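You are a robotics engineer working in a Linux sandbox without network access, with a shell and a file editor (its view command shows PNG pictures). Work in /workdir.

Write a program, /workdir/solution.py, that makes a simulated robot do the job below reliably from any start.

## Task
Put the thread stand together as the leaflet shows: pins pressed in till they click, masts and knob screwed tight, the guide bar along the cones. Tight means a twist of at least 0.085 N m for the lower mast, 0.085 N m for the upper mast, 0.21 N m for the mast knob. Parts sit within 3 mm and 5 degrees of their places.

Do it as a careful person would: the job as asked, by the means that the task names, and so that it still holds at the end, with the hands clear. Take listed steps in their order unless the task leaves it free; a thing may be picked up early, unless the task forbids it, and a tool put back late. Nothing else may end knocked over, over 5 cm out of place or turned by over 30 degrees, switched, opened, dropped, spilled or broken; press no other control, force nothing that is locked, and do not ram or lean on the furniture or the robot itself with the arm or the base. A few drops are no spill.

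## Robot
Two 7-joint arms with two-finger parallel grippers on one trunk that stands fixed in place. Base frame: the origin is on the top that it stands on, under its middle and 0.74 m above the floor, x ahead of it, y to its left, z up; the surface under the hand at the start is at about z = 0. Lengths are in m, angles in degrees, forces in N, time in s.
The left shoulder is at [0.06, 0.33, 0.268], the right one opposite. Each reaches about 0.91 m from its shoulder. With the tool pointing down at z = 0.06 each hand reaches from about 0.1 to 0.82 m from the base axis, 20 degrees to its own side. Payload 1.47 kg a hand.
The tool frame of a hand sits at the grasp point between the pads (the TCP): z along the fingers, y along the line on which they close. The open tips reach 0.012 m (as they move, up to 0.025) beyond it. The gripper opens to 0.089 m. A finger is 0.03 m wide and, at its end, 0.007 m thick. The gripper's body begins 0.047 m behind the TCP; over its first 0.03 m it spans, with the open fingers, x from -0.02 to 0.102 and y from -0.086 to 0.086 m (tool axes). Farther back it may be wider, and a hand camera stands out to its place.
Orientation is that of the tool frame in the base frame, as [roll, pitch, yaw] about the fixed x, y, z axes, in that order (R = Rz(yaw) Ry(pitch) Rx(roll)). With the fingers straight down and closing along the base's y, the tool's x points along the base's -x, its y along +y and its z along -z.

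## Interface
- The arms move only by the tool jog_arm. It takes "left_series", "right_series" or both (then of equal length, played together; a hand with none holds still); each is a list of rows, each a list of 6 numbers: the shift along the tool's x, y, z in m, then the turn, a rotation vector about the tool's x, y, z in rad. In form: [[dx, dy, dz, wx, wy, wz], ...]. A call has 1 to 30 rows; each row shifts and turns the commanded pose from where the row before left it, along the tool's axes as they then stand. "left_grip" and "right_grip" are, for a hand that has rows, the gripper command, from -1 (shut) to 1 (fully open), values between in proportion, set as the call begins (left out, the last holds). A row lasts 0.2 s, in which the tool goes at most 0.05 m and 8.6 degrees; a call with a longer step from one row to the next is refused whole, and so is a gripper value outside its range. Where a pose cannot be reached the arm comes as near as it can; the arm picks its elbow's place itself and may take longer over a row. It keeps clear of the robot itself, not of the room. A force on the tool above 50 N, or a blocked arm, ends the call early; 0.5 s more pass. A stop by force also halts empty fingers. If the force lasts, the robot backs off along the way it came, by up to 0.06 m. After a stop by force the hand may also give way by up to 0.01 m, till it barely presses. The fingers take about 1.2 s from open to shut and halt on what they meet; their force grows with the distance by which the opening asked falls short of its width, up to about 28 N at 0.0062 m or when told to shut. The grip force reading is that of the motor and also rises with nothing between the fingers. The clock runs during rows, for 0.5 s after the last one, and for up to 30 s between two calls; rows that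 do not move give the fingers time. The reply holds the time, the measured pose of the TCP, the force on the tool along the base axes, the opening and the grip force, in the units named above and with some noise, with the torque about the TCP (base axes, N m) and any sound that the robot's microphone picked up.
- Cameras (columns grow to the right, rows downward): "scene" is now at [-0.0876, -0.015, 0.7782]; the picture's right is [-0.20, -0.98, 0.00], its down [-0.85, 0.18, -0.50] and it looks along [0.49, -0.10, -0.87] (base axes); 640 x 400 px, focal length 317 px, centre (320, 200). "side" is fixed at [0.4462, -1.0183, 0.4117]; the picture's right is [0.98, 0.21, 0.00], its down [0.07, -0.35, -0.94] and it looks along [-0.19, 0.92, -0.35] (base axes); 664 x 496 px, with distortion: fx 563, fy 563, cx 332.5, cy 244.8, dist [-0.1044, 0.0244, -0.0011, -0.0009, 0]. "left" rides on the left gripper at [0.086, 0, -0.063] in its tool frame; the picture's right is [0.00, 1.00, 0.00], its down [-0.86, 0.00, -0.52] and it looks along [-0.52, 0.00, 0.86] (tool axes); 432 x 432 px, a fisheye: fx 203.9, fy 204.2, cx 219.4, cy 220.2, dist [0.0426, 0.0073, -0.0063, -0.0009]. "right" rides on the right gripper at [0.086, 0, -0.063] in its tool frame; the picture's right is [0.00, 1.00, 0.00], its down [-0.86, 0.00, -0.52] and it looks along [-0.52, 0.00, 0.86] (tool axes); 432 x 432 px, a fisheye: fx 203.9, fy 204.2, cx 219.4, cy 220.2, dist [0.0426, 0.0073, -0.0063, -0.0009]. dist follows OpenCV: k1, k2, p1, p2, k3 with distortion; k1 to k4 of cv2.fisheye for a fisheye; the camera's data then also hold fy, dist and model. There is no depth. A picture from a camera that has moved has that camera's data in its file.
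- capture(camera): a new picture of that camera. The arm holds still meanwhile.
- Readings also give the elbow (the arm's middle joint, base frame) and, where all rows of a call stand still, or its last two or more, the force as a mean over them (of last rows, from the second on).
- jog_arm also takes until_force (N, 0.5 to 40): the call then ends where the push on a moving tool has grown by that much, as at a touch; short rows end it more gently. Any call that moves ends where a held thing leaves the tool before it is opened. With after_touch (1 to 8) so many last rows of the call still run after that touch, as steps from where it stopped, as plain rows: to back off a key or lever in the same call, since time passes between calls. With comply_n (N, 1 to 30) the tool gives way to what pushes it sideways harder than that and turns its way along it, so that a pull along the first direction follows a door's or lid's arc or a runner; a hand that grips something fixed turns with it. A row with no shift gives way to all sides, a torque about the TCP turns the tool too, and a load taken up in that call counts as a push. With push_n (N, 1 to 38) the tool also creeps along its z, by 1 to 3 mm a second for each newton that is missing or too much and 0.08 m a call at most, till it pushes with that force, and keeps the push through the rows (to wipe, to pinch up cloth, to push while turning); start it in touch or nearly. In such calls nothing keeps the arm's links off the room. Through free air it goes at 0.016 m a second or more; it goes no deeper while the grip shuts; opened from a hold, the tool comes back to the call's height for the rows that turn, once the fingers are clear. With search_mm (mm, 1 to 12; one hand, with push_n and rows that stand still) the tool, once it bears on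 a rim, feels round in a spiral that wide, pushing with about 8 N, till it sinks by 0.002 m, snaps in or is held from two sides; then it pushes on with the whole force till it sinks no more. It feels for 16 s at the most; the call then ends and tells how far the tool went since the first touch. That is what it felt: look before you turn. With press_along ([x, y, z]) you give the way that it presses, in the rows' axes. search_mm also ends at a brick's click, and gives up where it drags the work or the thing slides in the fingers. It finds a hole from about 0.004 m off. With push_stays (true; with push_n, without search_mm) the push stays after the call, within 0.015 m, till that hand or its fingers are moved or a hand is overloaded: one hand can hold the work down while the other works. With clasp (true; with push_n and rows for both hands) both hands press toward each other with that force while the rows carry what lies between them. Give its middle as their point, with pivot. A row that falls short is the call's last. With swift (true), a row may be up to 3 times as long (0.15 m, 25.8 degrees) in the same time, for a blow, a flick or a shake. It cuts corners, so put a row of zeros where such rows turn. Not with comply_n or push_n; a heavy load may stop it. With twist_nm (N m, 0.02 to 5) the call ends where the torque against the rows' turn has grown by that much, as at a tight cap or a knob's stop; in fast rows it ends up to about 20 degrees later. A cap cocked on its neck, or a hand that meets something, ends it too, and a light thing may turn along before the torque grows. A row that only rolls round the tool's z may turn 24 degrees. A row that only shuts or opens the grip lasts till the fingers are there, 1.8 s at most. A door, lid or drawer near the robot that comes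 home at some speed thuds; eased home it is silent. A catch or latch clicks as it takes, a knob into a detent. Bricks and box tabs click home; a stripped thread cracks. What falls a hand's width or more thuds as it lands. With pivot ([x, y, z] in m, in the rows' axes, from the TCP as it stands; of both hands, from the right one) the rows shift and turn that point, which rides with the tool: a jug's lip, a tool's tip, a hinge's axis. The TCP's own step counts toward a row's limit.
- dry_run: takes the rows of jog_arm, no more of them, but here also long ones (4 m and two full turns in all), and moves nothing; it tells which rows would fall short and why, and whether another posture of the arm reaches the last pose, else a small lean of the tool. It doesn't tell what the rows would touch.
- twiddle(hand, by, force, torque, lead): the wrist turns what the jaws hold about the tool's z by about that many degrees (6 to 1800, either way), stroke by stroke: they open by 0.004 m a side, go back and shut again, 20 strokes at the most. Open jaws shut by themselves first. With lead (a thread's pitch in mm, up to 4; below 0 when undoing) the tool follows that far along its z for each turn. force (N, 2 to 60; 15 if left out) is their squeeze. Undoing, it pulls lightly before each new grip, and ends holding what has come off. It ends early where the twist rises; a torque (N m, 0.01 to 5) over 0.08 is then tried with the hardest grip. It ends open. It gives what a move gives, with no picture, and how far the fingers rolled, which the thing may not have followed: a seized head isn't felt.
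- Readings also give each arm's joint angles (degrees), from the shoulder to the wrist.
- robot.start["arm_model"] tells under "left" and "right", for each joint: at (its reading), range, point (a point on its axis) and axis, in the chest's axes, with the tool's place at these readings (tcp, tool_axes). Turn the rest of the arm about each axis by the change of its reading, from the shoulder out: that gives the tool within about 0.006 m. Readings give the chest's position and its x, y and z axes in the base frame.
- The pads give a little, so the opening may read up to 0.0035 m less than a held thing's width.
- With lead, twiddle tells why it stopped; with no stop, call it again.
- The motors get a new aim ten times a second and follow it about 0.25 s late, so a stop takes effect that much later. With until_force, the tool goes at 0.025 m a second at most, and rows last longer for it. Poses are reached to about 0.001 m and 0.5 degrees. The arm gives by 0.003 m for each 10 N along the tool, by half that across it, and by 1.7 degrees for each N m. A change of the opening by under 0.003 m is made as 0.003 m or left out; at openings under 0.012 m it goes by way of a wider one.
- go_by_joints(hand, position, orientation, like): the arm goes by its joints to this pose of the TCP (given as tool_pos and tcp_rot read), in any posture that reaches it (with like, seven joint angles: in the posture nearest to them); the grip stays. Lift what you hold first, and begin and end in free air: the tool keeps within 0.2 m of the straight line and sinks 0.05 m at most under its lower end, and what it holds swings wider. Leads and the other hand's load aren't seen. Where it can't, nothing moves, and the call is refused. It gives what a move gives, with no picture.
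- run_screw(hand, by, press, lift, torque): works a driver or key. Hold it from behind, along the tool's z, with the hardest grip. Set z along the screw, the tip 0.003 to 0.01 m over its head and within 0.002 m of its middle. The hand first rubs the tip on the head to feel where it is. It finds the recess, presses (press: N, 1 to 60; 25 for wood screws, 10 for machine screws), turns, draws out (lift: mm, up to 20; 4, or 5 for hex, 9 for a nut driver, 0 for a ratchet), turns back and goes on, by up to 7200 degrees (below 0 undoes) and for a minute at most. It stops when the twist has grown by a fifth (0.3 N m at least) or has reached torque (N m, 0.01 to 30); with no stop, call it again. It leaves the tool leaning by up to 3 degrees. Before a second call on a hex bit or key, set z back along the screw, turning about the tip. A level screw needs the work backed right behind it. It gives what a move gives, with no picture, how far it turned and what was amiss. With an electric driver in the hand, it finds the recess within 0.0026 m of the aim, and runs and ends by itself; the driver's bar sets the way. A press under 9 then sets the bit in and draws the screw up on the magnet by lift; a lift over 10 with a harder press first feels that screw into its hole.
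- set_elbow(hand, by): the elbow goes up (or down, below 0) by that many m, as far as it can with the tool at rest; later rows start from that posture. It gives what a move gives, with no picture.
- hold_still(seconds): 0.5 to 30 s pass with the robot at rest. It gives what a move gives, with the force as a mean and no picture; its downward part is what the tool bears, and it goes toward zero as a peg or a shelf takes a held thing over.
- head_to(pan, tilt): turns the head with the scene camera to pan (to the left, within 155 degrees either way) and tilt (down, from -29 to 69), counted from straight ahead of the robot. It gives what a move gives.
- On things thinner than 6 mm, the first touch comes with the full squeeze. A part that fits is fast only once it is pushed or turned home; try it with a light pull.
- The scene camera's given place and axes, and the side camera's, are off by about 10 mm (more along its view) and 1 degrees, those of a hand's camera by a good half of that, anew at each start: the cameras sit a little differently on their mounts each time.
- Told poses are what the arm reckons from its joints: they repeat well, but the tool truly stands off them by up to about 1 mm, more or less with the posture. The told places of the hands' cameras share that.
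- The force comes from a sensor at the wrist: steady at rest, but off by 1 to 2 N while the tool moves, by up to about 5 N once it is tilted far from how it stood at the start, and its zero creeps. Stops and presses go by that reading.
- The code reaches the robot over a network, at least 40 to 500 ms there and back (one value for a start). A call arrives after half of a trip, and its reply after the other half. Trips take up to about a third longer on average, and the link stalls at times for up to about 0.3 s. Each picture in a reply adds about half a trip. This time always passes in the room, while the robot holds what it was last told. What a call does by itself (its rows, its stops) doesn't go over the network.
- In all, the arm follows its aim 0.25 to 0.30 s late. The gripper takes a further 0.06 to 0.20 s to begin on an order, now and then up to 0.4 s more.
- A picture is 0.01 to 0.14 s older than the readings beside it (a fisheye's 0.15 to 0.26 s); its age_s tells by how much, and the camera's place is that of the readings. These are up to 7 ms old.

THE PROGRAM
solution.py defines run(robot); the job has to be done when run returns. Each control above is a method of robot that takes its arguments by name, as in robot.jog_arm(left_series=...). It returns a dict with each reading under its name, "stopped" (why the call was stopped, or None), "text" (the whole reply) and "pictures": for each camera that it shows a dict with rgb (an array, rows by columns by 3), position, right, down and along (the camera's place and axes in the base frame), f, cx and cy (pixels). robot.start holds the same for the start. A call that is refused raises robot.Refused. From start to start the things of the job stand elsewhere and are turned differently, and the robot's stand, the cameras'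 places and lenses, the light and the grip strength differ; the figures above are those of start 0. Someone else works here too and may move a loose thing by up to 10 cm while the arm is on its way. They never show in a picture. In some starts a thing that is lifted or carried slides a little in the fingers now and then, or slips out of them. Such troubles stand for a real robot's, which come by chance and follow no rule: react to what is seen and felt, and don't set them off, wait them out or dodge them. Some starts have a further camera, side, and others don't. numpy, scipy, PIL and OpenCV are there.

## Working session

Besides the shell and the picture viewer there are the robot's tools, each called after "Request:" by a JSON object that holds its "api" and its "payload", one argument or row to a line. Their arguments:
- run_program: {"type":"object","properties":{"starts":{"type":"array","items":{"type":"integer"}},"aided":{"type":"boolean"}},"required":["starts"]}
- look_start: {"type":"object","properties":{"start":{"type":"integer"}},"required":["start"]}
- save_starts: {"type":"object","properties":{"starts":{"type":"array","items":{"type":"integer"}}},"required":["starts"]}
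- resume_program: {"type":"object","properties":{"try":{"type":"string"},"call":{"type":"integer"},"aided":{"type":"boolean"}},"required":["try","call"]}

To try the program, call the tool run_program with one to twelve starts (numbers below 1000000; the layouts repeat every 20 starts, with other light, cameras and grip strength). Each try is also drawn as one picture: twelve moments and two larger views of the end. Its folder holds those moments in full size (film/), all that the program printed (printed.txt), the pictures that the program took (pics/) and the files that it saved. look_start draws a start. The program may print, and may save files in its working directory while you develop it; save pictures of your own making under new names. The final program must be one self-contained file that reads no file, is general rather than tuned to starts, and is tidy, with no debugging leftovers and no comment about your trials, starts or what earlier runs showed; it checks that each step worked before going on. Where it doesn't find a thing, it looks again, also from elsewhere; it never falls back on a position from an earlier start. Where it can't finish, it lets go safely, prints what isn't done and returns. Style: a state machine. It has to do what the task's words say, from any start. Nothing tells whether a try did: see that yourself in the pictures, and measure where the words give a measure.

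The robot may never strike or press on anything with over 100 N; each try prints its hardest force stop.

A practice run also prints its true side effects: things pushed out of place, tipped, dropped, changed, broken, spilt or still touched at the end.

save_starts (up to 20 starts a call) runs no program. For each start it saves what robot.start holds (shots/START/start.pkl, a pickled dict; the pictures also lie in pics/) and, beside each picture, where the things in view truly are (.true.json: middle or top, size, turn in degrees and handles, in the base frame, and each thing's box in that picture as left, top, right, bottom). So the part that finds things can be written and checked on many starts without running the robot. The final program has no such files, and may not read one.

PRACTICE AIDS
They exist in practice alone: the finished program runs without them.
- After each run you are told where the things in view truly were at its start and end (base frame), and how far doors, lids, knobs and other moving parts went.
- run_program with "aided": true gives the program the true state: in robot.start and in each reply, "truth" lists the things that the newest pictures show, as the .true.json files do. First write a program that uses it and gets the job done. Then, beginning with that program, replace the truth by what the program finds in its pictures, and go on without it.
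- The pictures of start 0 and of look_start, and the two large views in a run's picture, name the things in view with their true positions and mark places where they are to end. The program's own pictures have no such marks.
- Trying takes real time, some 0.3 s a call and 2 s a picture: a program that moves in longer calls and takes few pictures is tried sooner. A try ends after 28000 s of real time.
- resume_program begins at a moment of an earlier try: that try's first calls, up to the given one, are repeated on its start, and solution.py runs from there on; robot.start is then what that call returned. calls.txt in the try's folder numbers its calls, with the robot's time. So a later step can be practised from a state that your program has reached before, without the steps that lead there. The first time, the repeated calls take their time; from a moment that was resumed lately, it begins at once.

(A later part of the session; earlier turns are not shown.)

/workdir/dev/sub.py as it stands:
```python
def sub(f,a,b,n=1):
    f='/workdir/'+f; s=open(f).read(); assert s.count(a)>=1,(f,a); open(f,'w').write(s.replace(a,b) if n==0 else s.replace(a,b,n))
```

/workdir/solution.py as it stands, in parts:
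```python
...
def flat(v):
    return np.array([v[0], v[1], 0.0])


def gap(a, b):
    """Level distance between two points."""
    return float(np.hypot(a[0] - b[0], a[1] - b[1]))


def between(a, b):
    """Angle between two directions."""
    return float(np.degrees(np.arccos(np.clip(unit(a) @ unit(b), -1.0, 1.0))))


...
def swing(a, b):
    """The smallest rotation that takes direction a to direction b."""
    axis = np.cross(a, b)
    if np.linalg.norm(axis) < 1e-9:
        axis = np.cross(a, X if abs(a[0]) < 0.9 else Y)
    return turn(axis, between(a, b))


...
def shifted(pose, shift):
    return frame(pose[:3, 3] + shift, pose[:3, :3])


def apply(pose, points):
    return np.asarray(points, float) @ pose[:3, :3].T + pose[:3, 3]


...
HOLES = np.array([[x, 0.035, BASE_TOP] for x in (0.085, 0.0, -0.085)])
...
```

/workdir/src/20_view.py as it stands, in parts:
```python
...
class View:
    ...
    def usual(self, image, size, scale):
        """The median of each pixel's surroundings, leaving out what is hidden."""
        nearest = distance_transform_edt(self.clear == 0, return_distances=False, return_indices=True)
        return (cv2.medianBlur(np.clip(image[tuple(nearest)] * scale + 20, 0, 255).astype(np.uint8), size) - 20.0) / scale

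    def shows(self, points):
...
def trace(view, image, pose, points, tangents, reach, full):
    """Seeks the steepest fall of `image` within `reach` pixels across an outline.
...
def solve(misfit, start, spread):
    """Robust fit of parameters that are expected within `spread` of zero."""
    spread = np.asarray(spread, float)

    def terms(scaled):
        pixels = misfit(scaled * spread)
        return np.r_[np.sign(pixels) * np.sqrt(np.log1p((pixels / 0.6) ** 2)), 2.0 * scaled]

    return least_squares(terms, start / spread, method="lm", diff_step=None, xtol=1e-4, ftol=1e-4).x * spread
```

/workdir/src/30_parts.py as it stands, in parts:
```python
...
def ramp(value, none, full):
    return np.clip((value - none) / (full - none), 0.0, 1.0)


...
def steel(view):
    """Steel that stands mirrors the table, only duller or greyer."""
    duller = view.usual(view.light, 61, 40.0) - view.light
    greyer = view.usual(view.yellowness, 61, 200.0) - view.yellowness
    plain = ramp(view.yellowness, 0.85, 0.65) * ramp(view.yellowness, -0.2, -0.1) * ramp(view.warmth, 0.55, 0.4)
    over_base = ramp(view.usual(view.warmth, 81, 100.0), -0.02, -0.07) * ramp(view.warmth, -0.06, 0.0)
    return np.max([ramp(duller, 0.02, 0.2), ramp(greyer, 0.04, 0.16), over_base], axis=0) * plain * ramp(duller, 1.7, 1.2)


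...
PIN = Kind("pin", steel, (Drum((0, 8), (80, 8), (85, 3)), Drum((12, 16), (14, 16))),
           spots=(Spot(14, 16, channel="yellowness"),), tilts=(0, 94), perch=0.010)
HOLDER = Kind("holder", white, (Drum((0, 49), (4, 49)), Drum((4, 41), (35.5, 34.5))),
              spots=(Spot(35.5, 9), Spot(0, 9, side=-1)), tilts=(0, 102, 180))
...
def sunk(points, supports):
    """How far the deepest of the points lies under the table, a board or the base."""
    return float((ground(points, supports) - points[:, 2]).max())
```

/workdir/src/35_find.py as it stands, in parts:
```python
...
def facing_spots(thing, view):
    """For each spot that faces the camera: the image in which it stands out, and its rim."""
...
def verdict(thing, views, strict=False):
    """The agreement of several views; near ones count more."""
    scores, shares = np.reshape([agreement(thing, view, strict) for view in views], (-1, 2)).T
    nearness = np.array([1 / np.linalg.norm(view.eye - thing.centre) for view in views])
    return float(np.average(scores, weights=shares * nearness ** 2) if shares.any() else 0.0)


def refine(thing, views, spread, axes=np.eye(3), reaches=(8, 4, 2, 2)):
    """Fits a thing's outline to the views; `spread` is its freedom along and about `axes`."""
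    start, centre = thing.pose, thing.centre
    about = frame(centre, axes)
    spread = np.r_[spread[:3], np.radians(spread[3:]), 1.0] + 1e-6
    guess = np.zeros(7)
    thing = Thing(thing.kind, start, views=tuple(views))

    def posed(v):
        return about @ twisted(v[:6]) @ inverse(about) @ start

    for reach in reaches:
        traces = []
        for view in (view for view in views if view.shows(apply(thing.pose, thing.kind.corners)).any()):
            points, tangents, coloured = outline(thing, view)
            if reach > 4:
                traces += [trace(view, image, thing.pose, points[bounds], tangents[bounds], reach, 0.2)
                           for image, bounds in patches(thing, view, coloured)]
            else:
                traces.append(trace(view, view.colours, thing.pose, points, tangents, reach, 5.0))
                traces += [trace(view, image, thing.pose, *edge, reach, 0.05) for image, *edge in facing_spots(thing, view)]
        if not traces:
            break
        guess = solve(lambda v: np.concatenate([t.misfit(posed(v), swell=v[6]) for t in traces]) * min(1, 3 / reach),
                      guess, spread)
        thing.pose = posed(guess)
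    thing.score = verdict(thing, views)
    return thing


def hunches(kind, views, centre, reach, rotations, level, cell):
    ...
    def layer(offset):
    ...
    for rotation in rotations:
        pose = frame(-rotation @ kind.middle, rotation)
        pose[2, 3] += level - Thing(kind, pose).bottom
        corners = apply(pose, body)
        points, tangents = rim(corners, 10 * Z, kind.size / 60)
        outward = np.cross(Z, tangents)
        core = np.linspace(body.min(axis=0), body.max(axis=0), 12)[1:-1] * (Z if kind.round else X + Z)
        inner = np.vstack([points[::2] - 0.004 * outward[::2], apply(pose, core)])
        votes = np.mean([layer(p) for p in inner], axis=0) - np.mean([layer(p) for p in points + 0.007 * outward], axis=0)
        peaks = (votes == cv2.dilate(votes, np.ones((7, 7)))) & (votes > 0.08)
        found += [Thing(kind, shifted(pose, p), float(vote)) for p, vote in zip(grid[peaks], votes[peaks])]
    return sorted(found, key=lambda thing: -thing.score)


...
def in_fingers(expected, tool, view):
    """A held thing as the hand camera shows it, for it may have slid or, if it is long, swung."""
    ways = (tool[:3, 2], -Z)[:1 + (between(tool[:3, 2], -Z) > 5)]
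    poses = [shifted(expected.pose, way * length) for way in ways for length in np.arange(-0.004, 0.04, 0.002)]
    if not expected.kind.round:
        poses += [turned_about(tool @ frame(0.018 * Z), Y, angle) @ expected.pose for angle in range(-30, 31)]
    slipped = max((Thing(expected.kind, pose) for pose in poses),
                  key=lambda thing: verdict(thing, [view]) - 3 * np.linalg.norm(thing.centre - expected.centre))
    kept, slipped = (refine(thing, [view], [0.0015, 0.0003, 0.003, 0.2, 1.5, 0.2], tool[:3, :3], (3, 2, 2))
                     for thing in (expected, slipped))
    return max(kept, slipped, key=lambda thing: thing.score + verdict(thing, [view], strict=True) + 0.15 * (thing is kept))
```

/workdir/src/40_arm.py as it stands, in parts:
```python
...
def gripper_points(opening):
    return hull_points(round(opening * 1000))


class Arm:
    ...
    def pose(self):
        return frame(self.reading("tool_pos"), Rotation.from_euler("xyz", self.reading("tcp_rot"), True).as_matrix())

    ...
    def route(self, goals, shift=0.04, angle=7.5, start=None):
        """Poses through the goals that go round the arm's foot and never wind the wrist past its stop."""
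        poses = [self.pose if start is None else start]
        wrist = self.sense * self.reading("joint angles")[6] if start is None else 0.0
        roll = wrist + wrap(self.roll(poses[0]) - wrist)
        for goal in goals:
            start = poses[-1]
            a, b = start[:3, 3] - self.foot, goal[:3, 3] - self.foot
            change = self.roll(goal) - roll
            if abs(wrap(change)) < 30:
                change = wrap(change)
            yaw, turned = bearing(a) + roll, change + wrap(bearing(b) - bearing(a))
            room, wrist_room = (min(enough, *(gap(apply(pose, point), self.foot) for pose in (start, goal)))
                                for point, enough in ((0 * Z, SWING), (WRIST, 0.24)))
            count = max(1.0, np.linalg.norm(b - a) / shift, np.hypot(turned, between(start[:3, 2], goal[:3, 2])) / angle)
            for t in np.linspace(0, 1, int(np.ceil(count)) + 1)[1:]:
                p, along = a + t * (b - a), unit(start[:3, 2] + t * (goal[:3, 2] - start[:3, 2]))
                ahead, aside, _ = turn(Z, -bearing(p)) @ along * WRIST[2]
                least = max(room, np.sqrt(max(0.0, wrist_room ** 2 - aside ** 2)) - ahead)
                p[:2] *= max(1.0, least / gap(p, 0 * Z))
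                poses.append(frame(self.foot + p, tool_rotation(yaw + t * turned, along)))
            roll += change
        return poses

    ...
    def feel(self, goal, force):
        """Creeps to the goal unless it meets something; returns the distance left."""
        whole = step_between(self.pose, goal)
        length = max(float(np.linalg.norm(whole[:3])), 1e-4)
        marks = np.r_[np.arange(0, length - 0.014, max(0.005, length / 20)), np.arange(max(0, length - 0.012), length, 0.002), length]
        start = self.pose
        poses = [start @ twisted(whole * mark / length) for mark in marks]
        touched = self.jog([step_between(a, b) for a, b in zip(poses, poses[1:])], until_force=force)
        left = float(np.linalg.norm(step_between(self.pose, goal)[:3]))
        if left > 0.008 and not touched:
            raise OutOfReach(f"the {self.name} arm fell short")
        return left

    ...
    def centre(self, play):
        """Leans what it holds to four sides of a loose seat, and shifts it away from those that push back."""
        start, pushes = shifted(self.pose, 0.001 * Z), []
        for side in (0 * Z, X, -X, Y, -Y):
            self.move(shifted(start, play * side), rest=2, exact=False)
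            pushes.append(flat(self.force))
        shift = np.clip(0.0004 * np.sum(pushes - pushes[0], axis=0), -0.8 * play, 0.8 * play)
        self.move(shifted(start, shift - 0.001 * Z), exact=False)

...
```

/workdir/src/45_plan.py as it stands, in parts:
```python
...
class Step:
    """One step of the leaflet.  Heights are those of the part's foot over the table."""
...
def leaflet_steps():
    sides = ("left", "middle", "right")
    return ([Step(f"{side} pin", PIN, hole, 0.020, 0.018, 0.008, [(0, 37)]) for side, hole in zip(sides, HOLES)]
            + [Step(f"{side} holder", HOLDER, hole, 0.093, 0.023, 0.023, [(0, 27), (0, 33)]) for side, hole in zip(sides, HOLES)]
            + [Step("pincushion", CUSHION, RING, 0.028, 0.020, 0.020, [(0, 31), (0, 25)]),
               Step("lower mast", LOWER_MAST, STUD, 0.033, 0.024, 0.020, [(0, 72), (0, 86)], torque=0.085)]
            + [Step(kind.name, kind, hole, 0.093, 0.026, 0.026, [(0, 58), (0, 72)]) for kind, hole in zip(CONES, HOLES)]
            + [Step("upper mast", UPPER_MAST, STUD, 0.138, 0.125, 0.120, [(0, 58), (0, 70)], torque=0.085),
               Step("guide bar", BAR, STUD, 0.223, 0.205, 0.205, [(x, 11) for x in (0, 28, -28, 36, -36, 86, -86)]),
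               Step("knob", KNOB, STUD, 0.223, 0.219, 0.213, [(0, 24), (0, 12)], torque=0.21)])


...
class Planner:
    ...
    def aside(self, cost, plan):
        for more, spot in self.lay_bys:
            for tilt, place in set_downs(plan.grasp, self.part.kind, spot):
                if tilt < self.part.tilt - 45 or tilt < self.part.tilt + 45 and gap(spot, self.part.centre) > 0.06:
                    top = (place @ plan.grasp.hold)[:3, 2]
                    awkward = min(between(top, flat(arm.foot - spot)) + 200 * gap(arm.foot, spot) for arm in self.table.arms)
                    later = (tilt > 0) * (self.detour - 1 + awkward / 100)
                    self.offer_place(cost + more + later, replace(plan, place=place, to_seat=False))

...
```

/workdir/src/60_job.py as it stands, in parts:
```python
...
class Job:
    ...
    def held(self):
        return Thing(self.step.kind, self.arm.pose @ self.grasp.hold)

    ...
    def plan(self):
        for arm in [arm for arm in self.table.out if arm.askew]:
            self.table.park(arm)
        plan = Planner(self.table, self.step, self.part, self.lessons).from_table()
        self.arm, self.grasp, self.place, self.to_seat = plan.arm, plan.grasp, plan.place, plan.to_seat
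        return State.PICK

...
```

```bash
cd /workdir && cat src/60_job.py
```

```text
# ---------------------------------------------------------------- the job

class State(Enum):
    SURVEY = auto()  # calibrate the cameras and note where things are
    NEXT = auto()  # take up the leaflet's next step
    FIND = auto()  # look for its part
    PLAN = auto()  # choose an arm, a grasp and a way to put the part down
    REPLAN = auto()  # choose another way for the part in the hand
    PICK = auto()  # take hold of the part
    SET_DOWN = auto()  # where the part can be taken in a better way
    CARRY = auto()  # to over its seat
    LOCATE = auto()  # find the base anew
    FIT = auto()  # put the part on or in
    FASTEN = auto()  # press, screw or turn it home
    CHECK = auto()  # let go and look
    RECOVER = auto()  # after a setback
    REVIEW = auto()  # look over the finished stand
    STOP = auto()


class Job:
    TRIES = 10  # setbacks allowed in one step
    REPAIRS = 5  # times that a step may be taken up again
    MOST_SKEW = 3.0  # of the guide bar

    def __init__(self, robot):
        self.robot, self.table, self.steps = robot, Table(robot), leaflet_steps()
        self.step = self.arm = self.grasp = self.place = self.trouble = self.failed_in = None
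        self.part = None  # the thing that the step is about
        self.last_seen = None  # where to look for it first
        self.to_seat = self.just_seen = self.base_located = self.reviewed = False
        self.lessons, self.repairs = Lessons(), 0

    def run(self):
        state = State.SURVEY
        while state is not State.STOP:
            try:
                state = getattr(self, state.name.lower())()
            except (Setback, self.robot.Refused) as trouble:
                self.trouble, self.failed_in = trouble, self.failed_in if state is State.RECOVER else state
                self.lessons.setbacks += 1
                state = State.STOP if self.step is None or self.lessons.setbacks > self.TRIES else State.RECOVER
        self.finish()

    # -- the held part

    @property
    def holding(self):
        return self.arm is not None and self.arm.laden

    def held(self):
        return Thing(self.step.kind, self.arm.pose @ self.grasp.hold)

    def foot_height(self):
        return self.held().pose[2, 3]

    def over_seat(self, height):
        """The tool pose that has the held part upright over its seat, its foot at this height."""
        seat, part = self.step.seat(self.table.base, height), (self.place @ self.grasp.hold)[:3, :3]
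        rotation = swing(part[:, 2], Z) @ part
        rotation = turn(Z, skew(Thing(self.step.kind, frame(rotation=rotation)), self.table.base)) @ rotation
        return frame(seat[:3, 3], rotation) @ inverse(self.grasp.hold)

    def askew(self, thing):
        return abs(skew(thing, self.table.base)) > self.MOST_SKEW

    def gripped(self):
        return self.arm.opening > 0.55 * self.grasp.width

    def bring(self, goal):
        """Carries the part to a tool pose, and corrects the grasp by what the hand camera shows there."""
        table, arm = self.table, self.arm
        table.go(arm, table.way(arm, arm.pose, goal, arm.bulk, self.part))
        if not self.gripped():
            raise Setback("the part is not in the hand")
        view = arm.look()
        seen = in_fingers(self.held(), arm.pose, view)
        if seen.score > THERE:
            self.grasp.hold = inverse(arm.pose) @ seen.pose
        return view.without([self.held()])

    def lift(self):
        """Raises the part a little, unless it is fast."""
        return self.arm.feel(shifted(self.arm.pose, 0.015 * Z), 10.0) < 0.008

    def let_go(self):
        self.arm.grip(self.grasp.opening)
        self.arm.cargo = None
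        self.arm.move(self.grasp.before(self.arm.pose), rest=2, exact=False)

    def forget_part(self):
        self.table.loose = [thing for thing in self.table.loose if thing is not self.part]

    def note_part(self, thing):
        self.forget_part()
        self.part, self.last_seen = thing, thing.centre
        self.table.loose.append(thing)

    def complete(self):
        self.forget_part()
        self.step.part = Thing(self.step.kind, self.step.seat(self.table.base, self.step.home))
        self.table.fitted.append(self.step.part)
        return State.NEXT

    def reopen(self, step):
        self.table.fitted.remove(step.part)
        self.table.suspect(step)
        step.part = None
        self.repairs += 1

    # -- the states

    def survey(self):
        self.table.survey()
        return State.NEXT

    def next(self):
        self.step = next((step for step in self.steps if not step.part), None)
        if not self.reviewed and (self.step is None or self.step.kind is BAR):
            return State.REVIEW
        if self.step is None or self.repairs > self.REPAIRS:
            self.trouble = "parts keep leaving their places"
            return State.STOP
        self.lessons, self.just_seen = Lessons(), False
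        seat = self.step.seat(self.table.base, 0.0)[:3, 3]
        known = [thing for thing in self.table.loose if thing.kind is self.step.kind]
        self.part = min(known, key=lambda thing: gap(thing.centre, seat) - thing.score, default=None)
        self.last_seen = self.part.centre if self.part else seat
        if self.part and self.part.tilt < 25 and self.part.kind is not KNOB:
            return State.PLAN
        return State.FIND

    def find(self):
        self.forget_part()
        thing = self.table.hunt(self.step, self.last_seen, self.part)
        self.table.suspected = []
        if thing is None:
            self.trouble = f"no {self.step.kind.name} is to be seen"
            return State.STOP
        self.note_part(thing)
        self.just_seen = True
        if self.step.holds(thing, self.table.base) and not self.step.needs_force and not self.askew(thing):
            return self.complete()
        return State.PLAN

    def plan(self):
        for arm in [arm for arm in self.table.out if arm.askew]:
            self.table.park(arm)
        plan = Planner(self.table, self.step, self.part, self.lessons).from_table()
        self.arm, self.grasp, self.place, self.to_seat = plan.arm, plan.grasp, plan.place, plan.to_seat
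        return State.PICK

    def replan(self):
        arm = self.arm
        if self.failed_in is State.REPLAN:
            arm.move(shifted(arm.pose, (0.45 - arm.pose[2, 3]) * Z), exact=False)
            arm.straighten(arm.facing(arm.foot + 0.35 * X + 0.45 * Z, 0))
            self.lessons.ruled_out = []
        plan = Planner(self.table, self.step, self.part, self.lessons).from_hand(arm, self.grasp)
        self.place, self.to_seat = plan.place, plan.to_seat
        return State.CARRY if self.to_seat else State.SET_DOWN

    def sight(self):
        """The part's pose as the hand camera shows it just before the grasp."""
        part, view = self.part, self.arm.look()
        slide = np.array([0.004, 0.004, 0, 0, 0, 3.0 * (part.lying or not part.kind.round)])
        seen = refine(part, [view], slide, reaches=(5, 3, 2))
        if seen.score < THERE or gap(seen.centre, part.centre) > 0.006:
            if self.just_seen and seen.score > THERE / 2:
                return part.pose
            self.table.missed += [part] * self.just_seen
            raise Setback("the part is not where it was")
        if part.views:
            seen = refine(settle(part, part.views + (view,), self.table.supports), [view], slide / 3, reaches=(3, 2))
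        rotation = swing(part.pose[:3, 2], seen.pose[:3, 2]) @ part.pose[:3, :3] if part.kind.round else seen.pose[:3, :3]
        return frame(seen.centre, rotation) @ frame(-part.kind.middle)

    def pick(self):
        table, arm, grasp, self.reviewed = self.table, self.arm, self.grasp, False
        table.go(arm, table.free_way(arm, grasp.before(grasp.pose)), opening=grasp.opening)
        in_place = self.step.holds(self.part, table.base)
        pose = self.part.pose if in_place and self.just_seen else self.sight()
        grasp.pose = pose @ inverse(grasp.hold)
        grasp.pose = shifted(grasp.pose, Z * max(0.0, sunk(apply(grasp.pose, gripper_points(grasp.width)), table.supports) + 0.001))
        arm.move(grasp.pose @ frame(Z * (0.022 - grasp.backoff)))
        if arm.feel(grasp.pose, 6.0) > 0.005:
            table.missed.append(self.part)
            raise Setback("something is in the fingers' way")
        grasp.hold = inverse(arm.pose) @ pose
        arm.grip(0.0)
        if abs(arm.opening - grasp.width + 0.001) > 0.005:
            table.missed.append(self.part)
            self.let_go()
            raise Setback("the fingers did not close on the part")
        arm.cargo, arm.heard, self.base_located = grasp.load(self.step.kind), "", False
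        if in_place:
            return State.FASTEN
        self.step.rolled = 0.0
        if not self.lift():
            table.missed.append(self.part)
            raise Setback("the part does not come up")
        return State.CARRY if self.to_seat else State.SET_DOWN

    def set_down(self):
        self.bring(shifted(self.place, HOVER * Z))
        if self.arm.feel(shifted(self.place, -0.003 * Z), 3.0) > 0.007 and self.step.kind is PIN and not self.held().lying:
            self.arm.seek(4, 9)
        self.note_part(self.held())
        self.lessons.set_downs += 1
        self.let_go()
        return State.FIND

    def carry(self):
        for _ in range(3):
            view = self.bring(self.over_seat(self.step.meets + HOVER))
            if gap(self.held().pose[:3, 3], apply(self.table.base, self.step.place)) < 0.006:
                break
        return State.FIT if self.base_located or self.table.base_stands([view]) else State.LOCATE

    def locate(self):
        self.table.find_base(self.arm)
        self.base_located = True
        return State.CARRY

    def fit(self):
        arm, step = self.arm, self.step
        if step.kind is PIN:
            arm.feel(self.over_seat(step.meets - 0.003), 2.0)
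            arm.seek(4, 15)
        else:
            entered = step.meets - 0.008
            for force in (3.0, 8.0):
                if self.foot_height() > max(entered, step.rests) + 0.0018:
                    arm.feel(self.over_seat(entered), force)
            if self.foot_height() > max(entered, step.rests) + 0.0018:
                arm.seek(5, 9)
            arm.feel(self.over_seat(step.rests - 0.004), 6.0)
            if step.rests + step.slack < self.foot_height() < entered:
                arm.seek(5, 9)
            if self.foot_height() > step.rests + step.slack:
                raise Setback("the part does not go on")
        if not self.gripped():
            raise Setback("the part is not in the hand")
        if step.kind in CONES:
            arm.centre(CONE_PLAY)
        if not step.needs_force or step.kind is PIN and "snap" in arm.heard:
            return State.CHECK
        if self.grasp.lean < step.most_lean:
            return State.FASTEN
        self.note_part(Thing(step.kind, step.seat(self.table.base, step.rests)))
        self.just_seen = False
        self.let_go()
        return State.PLAN

    def press_home(self):
        """Presses ever harder till the click.  Failing that, fingers that rest on the collar tell the depth."""
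        arm = self.arm
        for force in np.minimum(np.arange(12, 80, 4), 40):
            if "snap" not in arm.heard:
                arm.press(force)
        tips = arm.pose[2, 3] - tip_reach(arm.opening)
        arm.press(0)
        if not self.gripped() or "snap" not in arm.heard and abs(tips - self.step.home - PIN_COLLAR) > 0.002:
            raise Setback("the pin did not click")
        return State.CHECK

    def screw_home(self):
        """Screws in short spells, between which the fingers, having worked their way down, are raised again."""
        arm, step, bar = self.arm, self.step, self.steps[-2]
        level = step.home + step.grips[0][1] / 1000 + 0.011
        arm.cargo, self.last_seen = None, apply(self.table.base, step.place)
        for _ in range(10):
            rolled, tight = arm.screw(750, step.torque + 0.06)
            step.rolled += rolled
            if tight and step.rolled > 0.6 * 360 * (step.rests - step.home) / PITCH:
                arm.nip_up(step.torque + 0.1)
                return State.CHECK
            raised = shifted(arm.pose, max(0.0, level - arm.pose[2, 3]) * Z)
            if bar.part:  # it can be set right only while the knob is loose
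                arm.move(self.grasp.before(raised), rest=2)
                seen = self.table.on_seat(bar, [arm.look()])
                if seen.score > THERE and self.askew(seen):
                    self.note_part(Thing(step.kind, step.seat(self.table.base, step.home)))
                    self.reopen(bar)
                    return State.NEXT
            arm.move(raised)
        raise Setback("the thread does not tighten")

    def turn_home(self):
        pivot, start = self.step.seat(self.table.base, 0.0), self.arm.pose
        angles = np.linspace(0, skew(self.held(), self.table.base), 20)
        self.arm.move(*(turned_about(pivot, Z, angle) @ start for angle in angles))
        return State.CHECK

    def fasten(self):
        if self.step.torque:
            return self.screw_home()
        return self.press_home() if self.step.needs_force else self.turn_home()

    def check(self):
        table, step = self.table, self.step
        self.let_go()
        self.last_seen = apply(table.base, step.place)
        if step.kind is not PIN:
            seen = table.on_seat(step, [self.arm.look()])
            if seen.score < THERE or not step.holds(seen, table.base) or self.askew(seen):
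                raise Setback("the part is not in its place")
        return self.complete()

    def recover(self):
        arm, barred = self.arm, isinstance(self.trouble, (OutOfReach, Overload))
        if barred and self.failed_in in (State.PICK, State.SET_DOWN, State.CARRY):
            self.lessons.ruled_out.append((arm, self.place if self.holding else self.grasp.pose))
        if self.failed_in in (State.FIT, State.FASTEN) and not isinstance(self.trouble, Dropped):
            self.lessons.fumbled.append(arm)
        if self.failed_in is State.PLAN:  # the arms' postures may be to blame
            self.lessons.ruled_out, self.table.out = [], list(self.table.arms)
        in_hand = self.holding and self.gripped() and not isinstance(self.trouble, Dropped)
        if in_hand and self.failed_in not in (State.PICK, State.FIT, State.FASTEN):
            return State.REPLAN
        if in_hand and self.lift():
            if self.to_seat and not self.base_located and not barred:
                return State.LOCATE
            self.place, self.to_seat = self.grasp.pose, False
            return State.SET_DOWN
        if self.holding:
            self.forget_part()
            self.part, self.last_seen = None, arm.pose[:3, 3]
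        if self.holding or self.failed_in in (State.PICK, State.FASTEN):
            self.let_go()
        self.table.suspect(self.step)
        if self.failed_in in (State.FASTEN, State.CHECK):
            self.table.find_base(arm)
        return State.FIND

    def review(self):
        """Takes up again the steps whose parts are no longer in place."""
        table, self.reviewed = self.table, True
        views = table.views_of(table.base[:3, 3], 0.3)
        for step in [step for step in self.steps if step.part and step.kind in (CUSHION, *CONES, BAR) and views]:
            overhead = [thing for thing in table.fitted if thing.kind is BAR and thing is not step.part]
            seen = table.on_seat(step, [view.without(overhead) for view in views])
            if step.kind is not BAR and seen.score < THERE - 0.05:
                self.reopen(step)
            elif seen.score > THERE and abs(skew(seen, table.base)) > 5:
                step.part, self.trouble = None, "it is clamped askew"
                return State.STOP
        return State.NEXT

    def finish(self):
        """Puts down what is still held, takes the hands away and tells what is left to do."""
        try:
            if self.holding and self.gripped():
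                self.arm.feel(shifted(self.arm.pose, -self.held().bottom * Z), 3.0)
                self.let_go()
            for arm in list(self.table.out):
                self.table.park(arm)
        except (Setback, self.robot.Refused):
            pass
        left = [step.name for step in self.steps if not step.part]
        print(f"Not done: {', '.join(left)} ({self.trouble})" if left else "The thread stand is together.")


def run(robot):
    Job(robot).run()
```

```bash
cd /workdir && cat > /tmp/tidy.py <<'E'
exec(open('dev/sub.py').read())
sub('src/20_view.py','''        return (cv2.medianBlur(np.clip(image[tuple(nearest)] * scale + 20, 0, 255).astype(np.uint8), size) - 20.0) / scale
''','''        filled = np.clip(image[tuple(nearest)] * scale + 20, 0, 255).astype(np.uint8)
        return (cv2.medianBlur(filled, size) - 20.0) / scale
''')
sub('src/20_view.py',', diff_step=None','')
sub('src/30_parts.py','''    return np.max([ramp(duller, 0.02, 0.2), ramp(greyer, 0.04, 0.16), over_base], axis=0) * plain * ramp(duller, 1.7, 1.2)
''','''    stands_out = np.max([ramp(duller, 0.02, 0.2), ramp(greyer, 0.04, 0.16), over_base], axis=0)
    return stands_out * plain * ramp(duller, 1.7, 1.2)
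''')
sub('src/35_find.py','''                traces += [trace(view, image, thing.pose, *edge, reach, 0.05) for image, *edge in facing_spots(thing, view)]
''','''                traces += [trace(view, image, thing.pose, *edge, reach, 0.05)
                           for image, *edge in facing_spots(thing, view)]
''')
sub('src/35_find.py','''        votes = np.mean([layer(p) for p in inner], axis=0) - np.mean([layer(p) for p in points + 0.007 * outward], axis=0)
''','''        outer = points + 0.007 * outward
        votes = np.mean([layer(p) for p in inner], axis=0) - np.mean([layer(p) for p in outer], axis=0)
''')
sub('src/35_find.py','''    return max(kept, slipped, key=lambda thing: thing.score + verdict(thing, [view], strict=True) + 0.15 * (thing is kept))
''','''    return max(kept, slipped,
               key=lambda thing: thing.score + verdict(thing, [view], strict=True) + 0.15 * (thing is kept))
''')
sub('src/40_arm.py','''            count = max(1.0, np.linalg.norm(b - a) / shift, np.hypot(turned, between(start[:3, 2], goal[:3, 2])) / angle)
''','''            tipped = between(start[:3, 2], goal[:3, 2])
            count = max(1.0, np.linalg.norm(b - a) / shift, np.hypot(turned, tipped) / angle)
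''')
sub('src/40_arm.py','''        marks = np.r_[np.arange(0, length - 0.014, max(0.005, length / 20)), np.arange(max(0, length - 0.012), length, 0.002), length]
''','''        marks = np.r_[np.arange(0, length - 0.014, max(0.005, length / 20)),
                      np.arange(max(0, length - 0.012), length, 0.002), length]
''')
sub('src/40_arm.py','''        shift = np.clip(0.0004 * np.sum(pushes - pushes[0], axis=0), -0.8 * play, 0.8 * play)
''','''        shift = np.clip(0.0004 * sum(push - pushes[0] for push in pushes), -0.8 * play, 0.8 * play)
''')
sub('src/45_plan.py','''    sides = ("left", "middle", "right")
    return ([Step(f"{side} pin", PIN, hole, 0.020, 0.018, 0.008, [(0, 37)]) for side, hole in zip(sides, HOLES)]
            + [Step(f"{side} holder", HOLDER, hole, 0.093, 0.023, 0.023, [(0, 27), (0, 33)]) for side, hole in zip(sides, HOLES)]
''','''    holes = list(zip(("left", "middle", "right"), HOLES))
    return ([Step(f"{side} pin", PIN, hole, 0.020, 0.018, 0.008, [(0, 37)]) for side, hole in holes]
            + [Step(f"{side} holder", HOLDER, hole, 0.093, 0.023, 0.023, [(0, 27), (0, 33)]) for side, hole in holes]
''')
sub('src/45_plan.py','''                    top = (place @ plan.grasp.hold)[:3, 2]
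                    awkward = min(between(top, flat(arm.foot - spot)) + 200 * gap(arm.foot, spot) for arm in self.table.arms)
''','''                    top, feet = (place @ plan.grasp.hold)[:3, 2], [arm.foot for arm in self.table.arms]
                    awkward = min(between(top, flat(foot - spot)) + 200 * gap(foot, spot) for foot in feet)
''')
sub('src/60_job.py','''        rotation = swing(part.pose[:3, 2], seen.pose[:3, 2]) @ part.pose[:3, :3] if part.kind.round else seen.pose[:3, :3]
''','''        known, shown = part.pose[:3, :3], seen.pose[:3, :3]
        rotation = swing(known[:, 2], shown[:, 2]) @ known if part.kind.round else shown
''')
sub('src/60_job.py','''        grasp.pose = shifted(grasp.pose, Z * max(0.0, sunk(apply(grasp.pose, gripper_points(grasp.width)), table.supports) + 0.001))
''','''        too_deep = sunk(apply(grasp.pose, gripper_points(grasp.width)), table.supports) + 0.001
        grasp.pose = shifted(grasp.pose, Z * max(0.0, too_deep))
''')
sub('src/60_job.py','''        if self.arm.feel(shifted(self.place, -0.003 * Z), 3.0) > 0.007 and self.step.kind is PIN and not self.held().lying:
''','''        left = self.arm.feel(shifted(self.place, -0.003 * Z), 3.0)
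        if left > 0.007 and self.step.kind is PIN and not self.held().lying:
''')
E
python /tmp/tidy.py && awk 'length>120{print FILENAME":"FNR}' src/*.py; grep -n "CONE_PLAY" src/*.py; cat dev/cfg.py; dev/build.sh; python -m pyflakes solution.py 2>/dev/null
```

```text
src/30_parts.py:113:CONE_PLAY = 0.0024  # how far a cone can shift from the middle of its holder
src/60_job.py:248:            arm.centre(CONE_PLAY)
_CFG.update(limit=2600)
2043 solution.py
```

Request:
{"api": "run_program", "payload": {
  "starts": [110,113,114,115,117,118,119,102]
}}

```text
start 110: the program ran to its end; ended at 1196 s after 383 calls; force stops 0; side effects: none; picture: runs/034_start110/film.png
truly, at the start (base frame, m): thread stand base middle [0.272, -0.011, 0.017], turned -88.0 degrees; cone holder middle [0.131, 0.418, 0.018], turned 10.0 degrees; quilting thread cone middle [0.405, -0.192, 0.058], turned 126.0 degrees; cone holder middle [0.304, 0.306, 0.026], turned 104.0 degrees; quilting thread cone middle [0.389, -0.42, 0.058], turned -115.0 degrees; cone holder middle [0.219, 0.183, 0.026], turned -88.0 degrees; quilting thread cone middle [0.478, -0.281, 0.05], turned -94.0 degrees; stand pincushion middle [0.294, 0.209, 0.027], turned 23.0 degrees; guide bar middle [0.227, -0.302, 0.022], turned -88.0 degrees; cone pin middle [0.357, 0.327, 0.053], turned -88.0 degrees; cone pin middle [0.359, 0.262, 0.053], turned -88.0 degrees; cone pin middle [0.361, 0.197, 0.053], turned -88.0 degrees; lower mast middle [0.295, -0.215, 0.067], turned -88.0 degrees; upper mast middle [0.3, -0.385, 0.06], turned -88.0 degrees; mast knob middle [0.275, -0.344, 0.019], turned -174.0 degrees; thread stand leaflet middle [0.523, 0.118, 0.133], turned -88.0 degrees
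truly, at the end (base frame, m): thread stand base middle [0.272, -0.011, 0.017], turned -88.0 degrees; cone holder middle [0.239, -0.097, 0.041], turned -55.0 degrees; quilting thread cone middle [0.234, 0.073, 0.076], turned 175.0 degrees; cone holder middle [0.237, -0.012, 0.041], turned 53.0 degrees; quilting thread cone middle [0.238, -0.013, 0.076], turned -37.0 degrees; cone holder middle [0.234, 0.073, 0.041], turned -111.0 degrees; quilting thread cone middle [0.239, -0.099, 0.076], turned -55.0 degrees; stand pincushion middle [0.314, -0.092, 0.039], turned -5.0 degrees; guide bar middle [0.317, -0.01, 0.209], turned 91.0 degrees; cone pin middle [0.239, -0.097, 0.051], turned -162.0 degrees; cone pin middle [0.237, -0.012, 0.051], turned -131.0 degrees; cone pin middle [0.235, 0.073, 0.051], turned -118.0 degrees; lower mast middle [0.317, -0.01, 0.079], turned -58.0 degrees; upper mast middle [0.317, -0.01, 0.172], turned -26.0 degrees; mast knob middle [0.317, -0.01, 0.224], turned -121.0 degrees; cone board middle [0.315, -0.299, 0.011], turned -88.0 degrees
The thread stand is together.

start 113: the program ran to its end; ended at 401 s after 197 calls; force stops 0; side effects: none; picture: runs/034_start113/film.png
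truly, at the start (base frame, m): thread stand base middle [0.266, -0.101, 0.017], turned -89.0 degrees; cone holder middle [0.168, 0.33, 0.018], turned -56.0 degrees; quilting thread cone middle [0.511, -0.421, 0.022], turned -100.0 degrees; cone holder middle [0.226, 0.169, 0.026], turned -89.0 degrees; quilting thread cone middle [0.491, -0.525, 0.022], turned -125.0 degrees; cone holder middle [0.215, 0.093, 0.026], turned -89.0 degrees; quilting thread cone middle [0.4, -0.275, 0.058], turned 88.0 degrees; stand pincushion middle [0.304, 0.097, 0.027], turned 84.0 degrees; guide bar middle [0.218, -0.392, 0.022], turned -89.0 degrees; cone pin middle [0.355, 0.236, 0.053], turned -89.0 degrees; cone pin middle [0.356, 0.171, 0.053], turned -89.0 degrees; cone pin middle [0.357, 0.106, 0.053], turned -89.0 degrees; lower mast middle [0.286, -0.305, 0.067], turned -89.0 degrees; upper mast middle [0.289, -0.475, 0.06], turned -89.0 degrees; mast knob middle [0.224, -0.555, 0.011], turned 165.0 degrees; thread stand leaflet middle [0.575, -0.1, 0.133], turned -95.0 degrees
truly, at the end (base frame, m): thread stand base middle [0.266, -0.101, 0.017], turned -89.0 degrees; cone holder middle [0.168, 0.331, 0.018], turned -55.0 degrees; quilting thread cone middle [0.511, -0.421, 0.022], turned -100.0 degrees; cone holder middle [0.231, -0.102, 0.041], turned -118.0 degrees; quilting thread cone middle [0.491, -0.525, 0.022], turned -125.0 degrees; cone holder middle [0.23, -0.017, 0.041], turned -106.0 degrees; quilting thread cone middle [0.4, -0.275, 0.058], turned 88.0 degrees; stand pincushion middle [0.305, 0.097, 0.027], turned 84.0 degrees; guide bar middle [0.218, -0.392, 0.022], turned -89.0 degrees; cone pin middle [0.232, -0.186, 0.051], turned -122.0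 degrees; cone pin middle [0.231, -0.102, 0.051], turned -131.0 degrees; cone pin middle [0.23, -0.016, 0.051], turned -119.0 degrees; lower mast middle [0.286, -0.305, 0.067], turned -89.0 degrees; upper mast middle [0.289, -0.475, 0.06], turned -89.0 degrees; mast knob middle [0.224, -0.555, 0.011], turned 165.0 degrees; cone board middle [0.306, -0.39, 0.011], turned -89.0 degrees
Not done: right holder, pincushion, lower mast, red cone, yellow cone, blue cone, upper mast, guide bar, knob (the left arm fell short)

start 114: the program ran to its end; ended at 1113 s after 412 calls; force stops 0; side effects: none; picture: runs/034_start114/film.png
truly, at the start (base frame, m): thread stand base middle [0.306, -0.076, 0.017], turned -77.0 degrees; cone holder middle [0.125, 0.248, 0.022], turned -178.0 degrees; quilting thread cone middle [0.565, -0.309, 0.05], turned 107.0 degrees; cone holder middle [0.211, 0.179, 0.026], turned -77.0 degrees; quilting thread cone middle [0.605, -0.484, 0.022], turned 68.0 degrees; cone holder middle [0.217, 0.103, 0.026], turned -77.0 degrees; quilting thread cone middle [0.462, -0.243, 0.058], turned -77.0 degrees; stand pincushion middle [0.285, 0.206, 0.027], turned -78.0 degrees; guide bar middle [0.319, -0.371, 0.022], turned -77.0 degrees; cone pin middle [0.324, 0.272, 0.053], turned -77.0 degrees; cone pin middle [0.338, 0.208, 0.053], turned -77.0 degrees; cone pin middle [0.353, 0.145, 0.053], turned -77.0 degrees; lower mast middle [0.369, -0.272, 0.067], turned -77.0 degrees; upper mast middle [0.407, -0.438, 0.06], turned -77.0 degrees; mast knob middle [0.394, -0.393, 0.019], turned -63.0 degrees; thread stand leaflet middle [0.58, 0.057, 0.133], turned -78.0 degrees
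truly, at the end (base frame, m): thread stand base middle [0.306, -0.076, 0.017], turned -77.0 degrees; cone holder middle [0.291, -0.167, 0.041], turned -100.0 degrees; quilting thread cone middle [0.253, -0.002, 0.076], turned 166.0 degrees; cone holder middle [0.253, -0.002, 0.041], turned -105.0 degrees; quilting thread cone middle [0.272, -0.085, 0.076], turned 103.0 degrees; cone holder middle [0.272, -0.083, 0.041], turned -77.0 degrees; quilting thread cone middle [0.292, -0.168, 0.076], turned -55.0 degrees; stand pincushion middle [0.363, -0.147, 0.039], turned -108.0 degrees; guide bar middle [0.35, -0.066, 0.209], turned 103.0 degrees; cone pin middle [0.291, -0.167, 0.051], turned -126.0 degrees; cone pin middle [0.272, -0.084, 0.051], turned -110.0 degrees; cone pin middle [0.253, -0.001, 0.051], turned -112.0 degrees; lower mast middle [0.35, -0.066, 0.079], turned -49.0 degrees; upper mast middle [0.35, -0.066, 0.172], turned -20.0 degrees; mast knob middle [0.35, -0.066, 0.224], turned -45.0 degrees; cone board middle [0.405, -0.351, 0.011], turned -77.0 degrees
The thread stand is together.

start 115: the program ran to its end; ended at 1146 s after 375 calls; force stops 0; side effects: none; picture: runs/034_start115/film.png
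truly, at the start (base frame, m): thread stand base middle [0.29, -0.187, 0.017], turned -81.0 degrees; cone holder middle [0.159, 0.228, 0.018], turned 83.0 degrees; quilting thread cone middle [0.45, -0.455, 0.058], turned -81.0 degrees; cone holder middle [0.245, 0.149, 0.026], turned -83.0 degrees; quilting thread cone middle [0.489, -0.654, 0.022], turned 1.0 degrees; cone holder middle [0.295, 0.03, 0.026], turned -61.0 degrees; quilting thread cone middle [0.435, -0.364, 0.058], turned -81.0 degrees; stand pincushion middle [0.387, 0.165, 0.023], turned -120.0 degrees; guide bar middle [0.284, -0.482, 0.022], turned -81.0 degrees; cone pin middle [0.33, 0.159, 0.053], turned -81.0 degrees; cone pin middle [0.341, 0.095, 0.053], turned -81.0 degrees; cone pin middle [0.351, 0.031, 0.053], turned -81.0 degrees; lower mast middle [0.34, -0.387, 0.067], turned -81.0 degrees; upper mast middle [0.367, -0.554, 0.06], turned -81.0 degrees; mast knob middle [0.332, -0.465, 0.019], turned -148.0 degrees; cone board middle [0.371, -0.468, 0.011], turned -81.0 degrees
truly, at the end (base frame, m): thread stand base middle [0.29, -0.186, 0.017], turned -81.0 degrees; cone holder middle [0.27, -0.276, 0.041], turned 135.0 degrees; quilting thread cone middle [0.243, -0.11, 0.077], turned -16.0 degrees; cone holder middle [0.256, -0.193, 0.041], turned -118.0 degrees; quilting thread cone middle [0.255, -0.194, 0.076], turned -97.0 degrees; cone holder middle [0.242, -0.109, 0.041], turned -61.0 degrees; quilting thread cone middle [0.271, -0.277, 0.076], turned -65.0 degrees; stand pincushion middle [0.343, -0.26, 0.039], turned 175.0 degrees; guide bar middle [0.335, -0.179, 0.209], turned 99.0 degrees; cone pin middle [0.27, -0.276, 0.051], turned -130.0 degrees; cone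 pin middle [0.256, -0.192, 0.051], turned -117.0 degrees; cone pin middle [0.242, -0.108, 0.051], turned -101.0 degrees; lower mast middle [0.335, -0.179, 0.079], turned -38.0 degrees; upper mast middle [0.335, -0.179, 0.172], turned -10.0 degrees; mast knob middle [0.335, -0.179, 0.224], turned -101.0 degrees; cone board middle [0.371, -0.468, 0.011], turned -81.0 degrees
The thread stand is together.

start 117: the program ran to its end; ended at 1343 s after 466 calls; force stops 0; side effects: none; picture: runs/034_start117/film.png
truly, at the start (base frame, m): thread stand base middle [0.234, 0.044, 0.017], turned -90.0 degrees; cone holder middle [0.224, 0.472, 0.018], turned 91.0 degrees; quilting thread cone middle [0.324, -0.243, 0.058], turned 11.0 degrees; cone holder middle [0.2, 0.314, 0.026], turned -90.0 degrees; quilting thread cone middle [0.35, -0.353, 0.058], turned 37.0 degrees; cone holder middle [0.188, 0.239, 0.026], turned -90.0 degrees; quilting thread cone middle [0.347, -0.155, 0.058], turned -90.0 degrees; stand pincushion middle [0.265, 0.279, 0.027], turned -90.0 degrees; guide bar middle [0.179, -0.246, 0.022], turned -90.0 degrees; cone pin middle [0.331, 0.378, 0.053], turned -90.0 degrees; cone pin middle [0.33, 0.313, 0.053], turned -90.0 degrees; cone pin middle [0.33, 0.248, 0.053], turned -90.0 degrees; lower mast middle [0.249, -0.161, 0.067], turned -90.0 degrees; upper mast middle [0.248, -0.331, 0.06], turned -90.0 degrees; mast knob middle [0.246, -0.273, 0.019], turned 151.0 degrees; thread stand leaflet middle [0.52, 0.121, 0.133], turned -88.0 degrees
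truly, at the end (base frame, m): thread stand base middle [0.234, 0.044, 0.017], turned -90.0 degrees; cone holder middle [0.199, 0.044, 0.041], turned -25.0 degrees; quilting thread cone middle [0.2, 0.129, 0.076], turned 28.0 degrees; cone holder middle [0.199, 0.128, 0.041], turned -130.0 degrees; quilting thread cone middle [0.199, 0.043, 0.076], turned 110.0 degrees; cone holder middle [0.198, -0.042, 0.041], turned -119.0 degrees; quilting thread cone middle [0.198, -0.042, 0.076], turned -62.0 degrees; stand pincushion middle [0.274, -0.038, 0.039], turned -105.0 degrees; guide bar middle [0.279, 0.044, 0.209], turned -90.0 degrees; cone pin middle [0.198, -0.041, 0.051], turned -165.0 degrees; cone pin middle [0.199, 0.044, 0.051], turned -146.0 degrees; cone pin middle [0.199, 0.129, 0.051], turned -136.0 degrees; lower mast middle [0.279, 0.044, 0.079], turned -75.0 degrees; upper mast middle [0.279, 0.044, 0.172], turned -27.0 degrees; mast knob middle [0.279, 0.044, 0.224], turned -176.0 degrees; pin board middle [0.26, 0.314, 0.011], turned -90.0 degrees
The thread stand is together.

start 118: the program ran to its end; ended at 1131 s after 367 calls; force stops 0; side effects: none; picture: runs/034_start118/film.png
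truly, at the start (base frame, m): thread stand base middle [0.275, 0.026, 0.017], turned -84.0 degrees; cone holder middle [0.209, 0.445, 0.018], turned 149.0 degrees; quilting thread cone middle [0.501, -0.225, 0.05], turned 153.0 degrees; cone holder middle [0.212, 0.291, 0.026], turned -84.0 degrees; quilting thread cone middle [0.533, -0.299, 0.022], turned 108.0 degrees; cone holder middle [0.268, 0.369, 0.026], turned 150.0 degrees; quilting thread cone middle [0.432, -0.137, 0.058], turned 154.0 degrees; stand pincushion middle [0.39, 0.371, 0.023], turned -159.0 degrees; guide bar middle [0.251, -0.268, 0.022], turned -84.0 degrees; cone pin middle [0.335, 0.369, 0.053], turned -84.0 degrees; cone pin middle [0.342, 0.304, 0.053], turned -84.0 degrees; cone pin middle [0.348, 0.239, 0.053], turned -84.0 degrees; lower mast middle [0.312, -0.177, 0.067], turned -84.0 degrees; upper mast middle [0.33, -0.346, 0.06], turned -84.0 degrees; mast knob middle [0.341, -0.24, 0.019], turned -56.0 degrees; thread stand leaflet middle [0.576, 0.078, 0.133], turned -81.0 degrees
truly, at the end (base frame, m): thread stand base middle [0.275, 0.026, 0.017], turned -84.0 degrees; cone holder middle [0.24, 0.022, 0.041], turned 44.0 degrees; quilting thread cone middle [0.232, 0.106, 0.076], turned -156.0 degrees; cone holder middle [0.231, 0.107, 0.041], turned -116.0 degrees; quilting thread cone middle [0.24, 0.021, 0.076], turned 172.0 degrees; cone holder middle [0.248, -0.063, 0.041], turned 108.0 degrees; quilting thread cone middle [0.248, -0.063, 0.076], turned 176.0 degrees; stand pincushion middle [0.323, -0.052, 0.039], turned 146.0 degrees; guide bar middle [0.32, 0.029, 0.209], turned -84.0 degrees; cone pin middle [0.248, -0.063, 0.051], turned -150.0 degrees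; cone pin middle [0.24, 0.022, 0.051], turned -141.0 degrees; cone pin middle [0.231, 0.107, 0.051], turned -123.0 degrees; lower mast middle [0.32, 0.03, 0.079], turned -60.0 degrees; upper mast middle [0.32, 0.03, 0.172], turned -26.0 degrees; mast knob middle [0.32, 0.03, 0.224], turned -24.0 degrees; pin board middle [0.273, 0.297, 0.011], turned -84.0 degrees
The thread stand is together.

start 119: the program ran to its end; ended at 1171 s after 387 calls; force stops 0; side effects: none; picture: runs/034_start119/film.png
truly, at the start (base frame, m): thread stand base middle [0.226, -0.087, 0.017], turned -78.0 degrees; cone holder middle [-0.004, 0.192, 0.018], turned 63.0 degrees; quilting thread cone middle [0.382, -0.302, 0.058], turned -2.0 degrees; cone holder middle [0.186, 0.257, 0.026], turned 106.0 degrees; quilting thread cone middle [0.452, -0.436, 0.058], turned -145.0 degrees; cone holder middle [0.138, 0.093, 0.026], turned -78.0 degrees; quilting thread cone middle [0.387, -0.219, 0.058], turned -171.0 degrees; stand pincushion middle [0.324, 0.168, 0.023], turned -118.0 degrees; guide bar middle [0.236, -0.382, 0.022], turned -78.0 degrees; cone pin middle [0.247, 0.26, 0.053], turned -78.0 degrees; cone pin middle [0.261, 0.197, 0.053], turned -78.0 degrees; cone pin middle [0.275, 0.133, 0.053], turned -78.0 degrees; lower mast middle [0.286, -0.284, 0.067], turned -78.0 degrees; upper mast middle [0.322, -0.45, 0.06], turned -78.0 degrees; mast knob middle [0.302, -0.528, 0.011], turned 90.0 degrees; thread stand leaflet middle [0.544, -0.141, 0.133], turned -73.0 degrees
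truly, at the end (base frame, m): thread stand base middle [0.226, -0.087, 0.017], turned -78.0 degrees; cone holder middle [0.192, -0.095, 0.041], turned -109.0 degrees; quilting thread cone middle [0.174, -0.013, 0.076], turned 67.0 degrees; cone holder middle [0.21, -0.179, 0.041], turned 126.0 degrees; quilting thread cone middle [0.191, -0.097, 0.076], turned -64.0 degrees; cone holder middle [0.174, -0.011, 0.041], turned -68.0 degrees; quilting thread cone middle [0.21, -0.179, 0.076], turned -144.0 degrees; stand pincushion middle [0.282, -0.159, 0.039], turned -154.0 degrees; guide bar middle [0.269, -0.077, 0.209], turned 102.0 degrees; cone pin middle [0.21, -0.178, 0.051], turned -109.0 degrees; cone pin middle [0.174, -0.012, 0.051], turned -112.0 degrees; cone pin middle [0.192, -0.095, 0.051], turned -114.0 degrees; lower mast middle [0.27, -0.078, 0.079], turned -36.0 degrees; upper mast middle [0.27, -0.078, 0.172], turned -7.0 degrees; mast knob middle [0.27, -0.078, 0.224], turned 156.0 degrees; cone board middle [0.322, -0.363, 0.011], turned -78.0 degrees
The thread stand is together.

start 102: the program ran to its end; ended at 1095 s after 367 calls; force stops 0; side effects: none; picture: runs/034_start102/film.png
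truly, at the start (base frame, m): thread stand base middle [0.314, -0.101, 0.017], turned -83.0 degrees; cone holder middle [0.103, 0.239, 0.018], turned 77.0 degrees; quilting thread cone middle [0.494, -0.362, 0.058], turned 35.0 degrees; cone holder middle [0.254, 0.177, 0.026], turned -82.0 degrees; quilting thread cone middle [0.494, -0.492, 0.058], turned -40.0 degrees; cone holder middle [0.253, 0.101, 0.026], turned -82.0 degrees; quilting thread cone middle [0.492, -0.157, 0.022], turned -8.0 degrees; stand pincushion middle [0.346, 0.09, 0.027], turned -20.0 degrees; guide bar middle [0.296, -0.395, 0.022], turned -83.0 degrees; cone pin middle [0.373, 0.26, 0.053], turned -82.0 degrees; cone pin middle [0.382, 0.195, 0.053], turned -82.0 degrees; cone pin middle [0.392, 0.131, 0.053], turned -82.0 degrees; lower mast middle [0.356, -0.302, 0.067], turned -83.0 degrees; upper mast middle [0.376, -0.471, 0.06], turned -83.0 degrees; mast knob middle [0.38, -0.514, 0.019], turned -83.0 degrees; thread stand leaflet middle [0.626, -0.117, 0.133], turned -81.0 degrees
truly, at the end (base frame, m): thread stand base middle [0.314, -0.101, 0.017], turned -83.0 degrees; cone holder middle [0.29, -0.189, 0.041], turned 160.0 degrees; quilting thread cone middle [0.268, -0.02, 0.076], turned 89.0 degrees; cone holder middle [0.279, -0.105, 0.041], turned -107.0 degrees; quilting thread cone middle [0.278, -0.107, 0.076], turned 28.0 degrees; cone holder middle [0.269, -0.021, 0.041], turned -90.0 degrees; quilting thread cone middle [0.29, -0.189, 0.076], turned -20.0 degrees; stand pincushion middle [0.364, -0.177, 0.039], turned -43.0 degrees; guide bar middle [0.358, -0.095, 0.209], turned 96.0 degrees; cone pin middle [0.289, -0.189, 0.051], turned -135.0 degrees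; cone pin middle [0.279, -0.105, 0.051], turned -121.0 degrees; cone pin middle [0.269, -0.02, 0.051], turned -105.0 degrees; lower mast middle [0.359, -0.095, 0.079], turned -44.0 degrees; upper mast middle [0.359, -0.095, 0.172], turned -14.0 degrees; mast knob middle [0.359, -0.095, 0.224], turned -24.0 degrees; cone board middle [0.384, -0.384, 0.011], turned -83.0 degrees
The thread stand is together.
```

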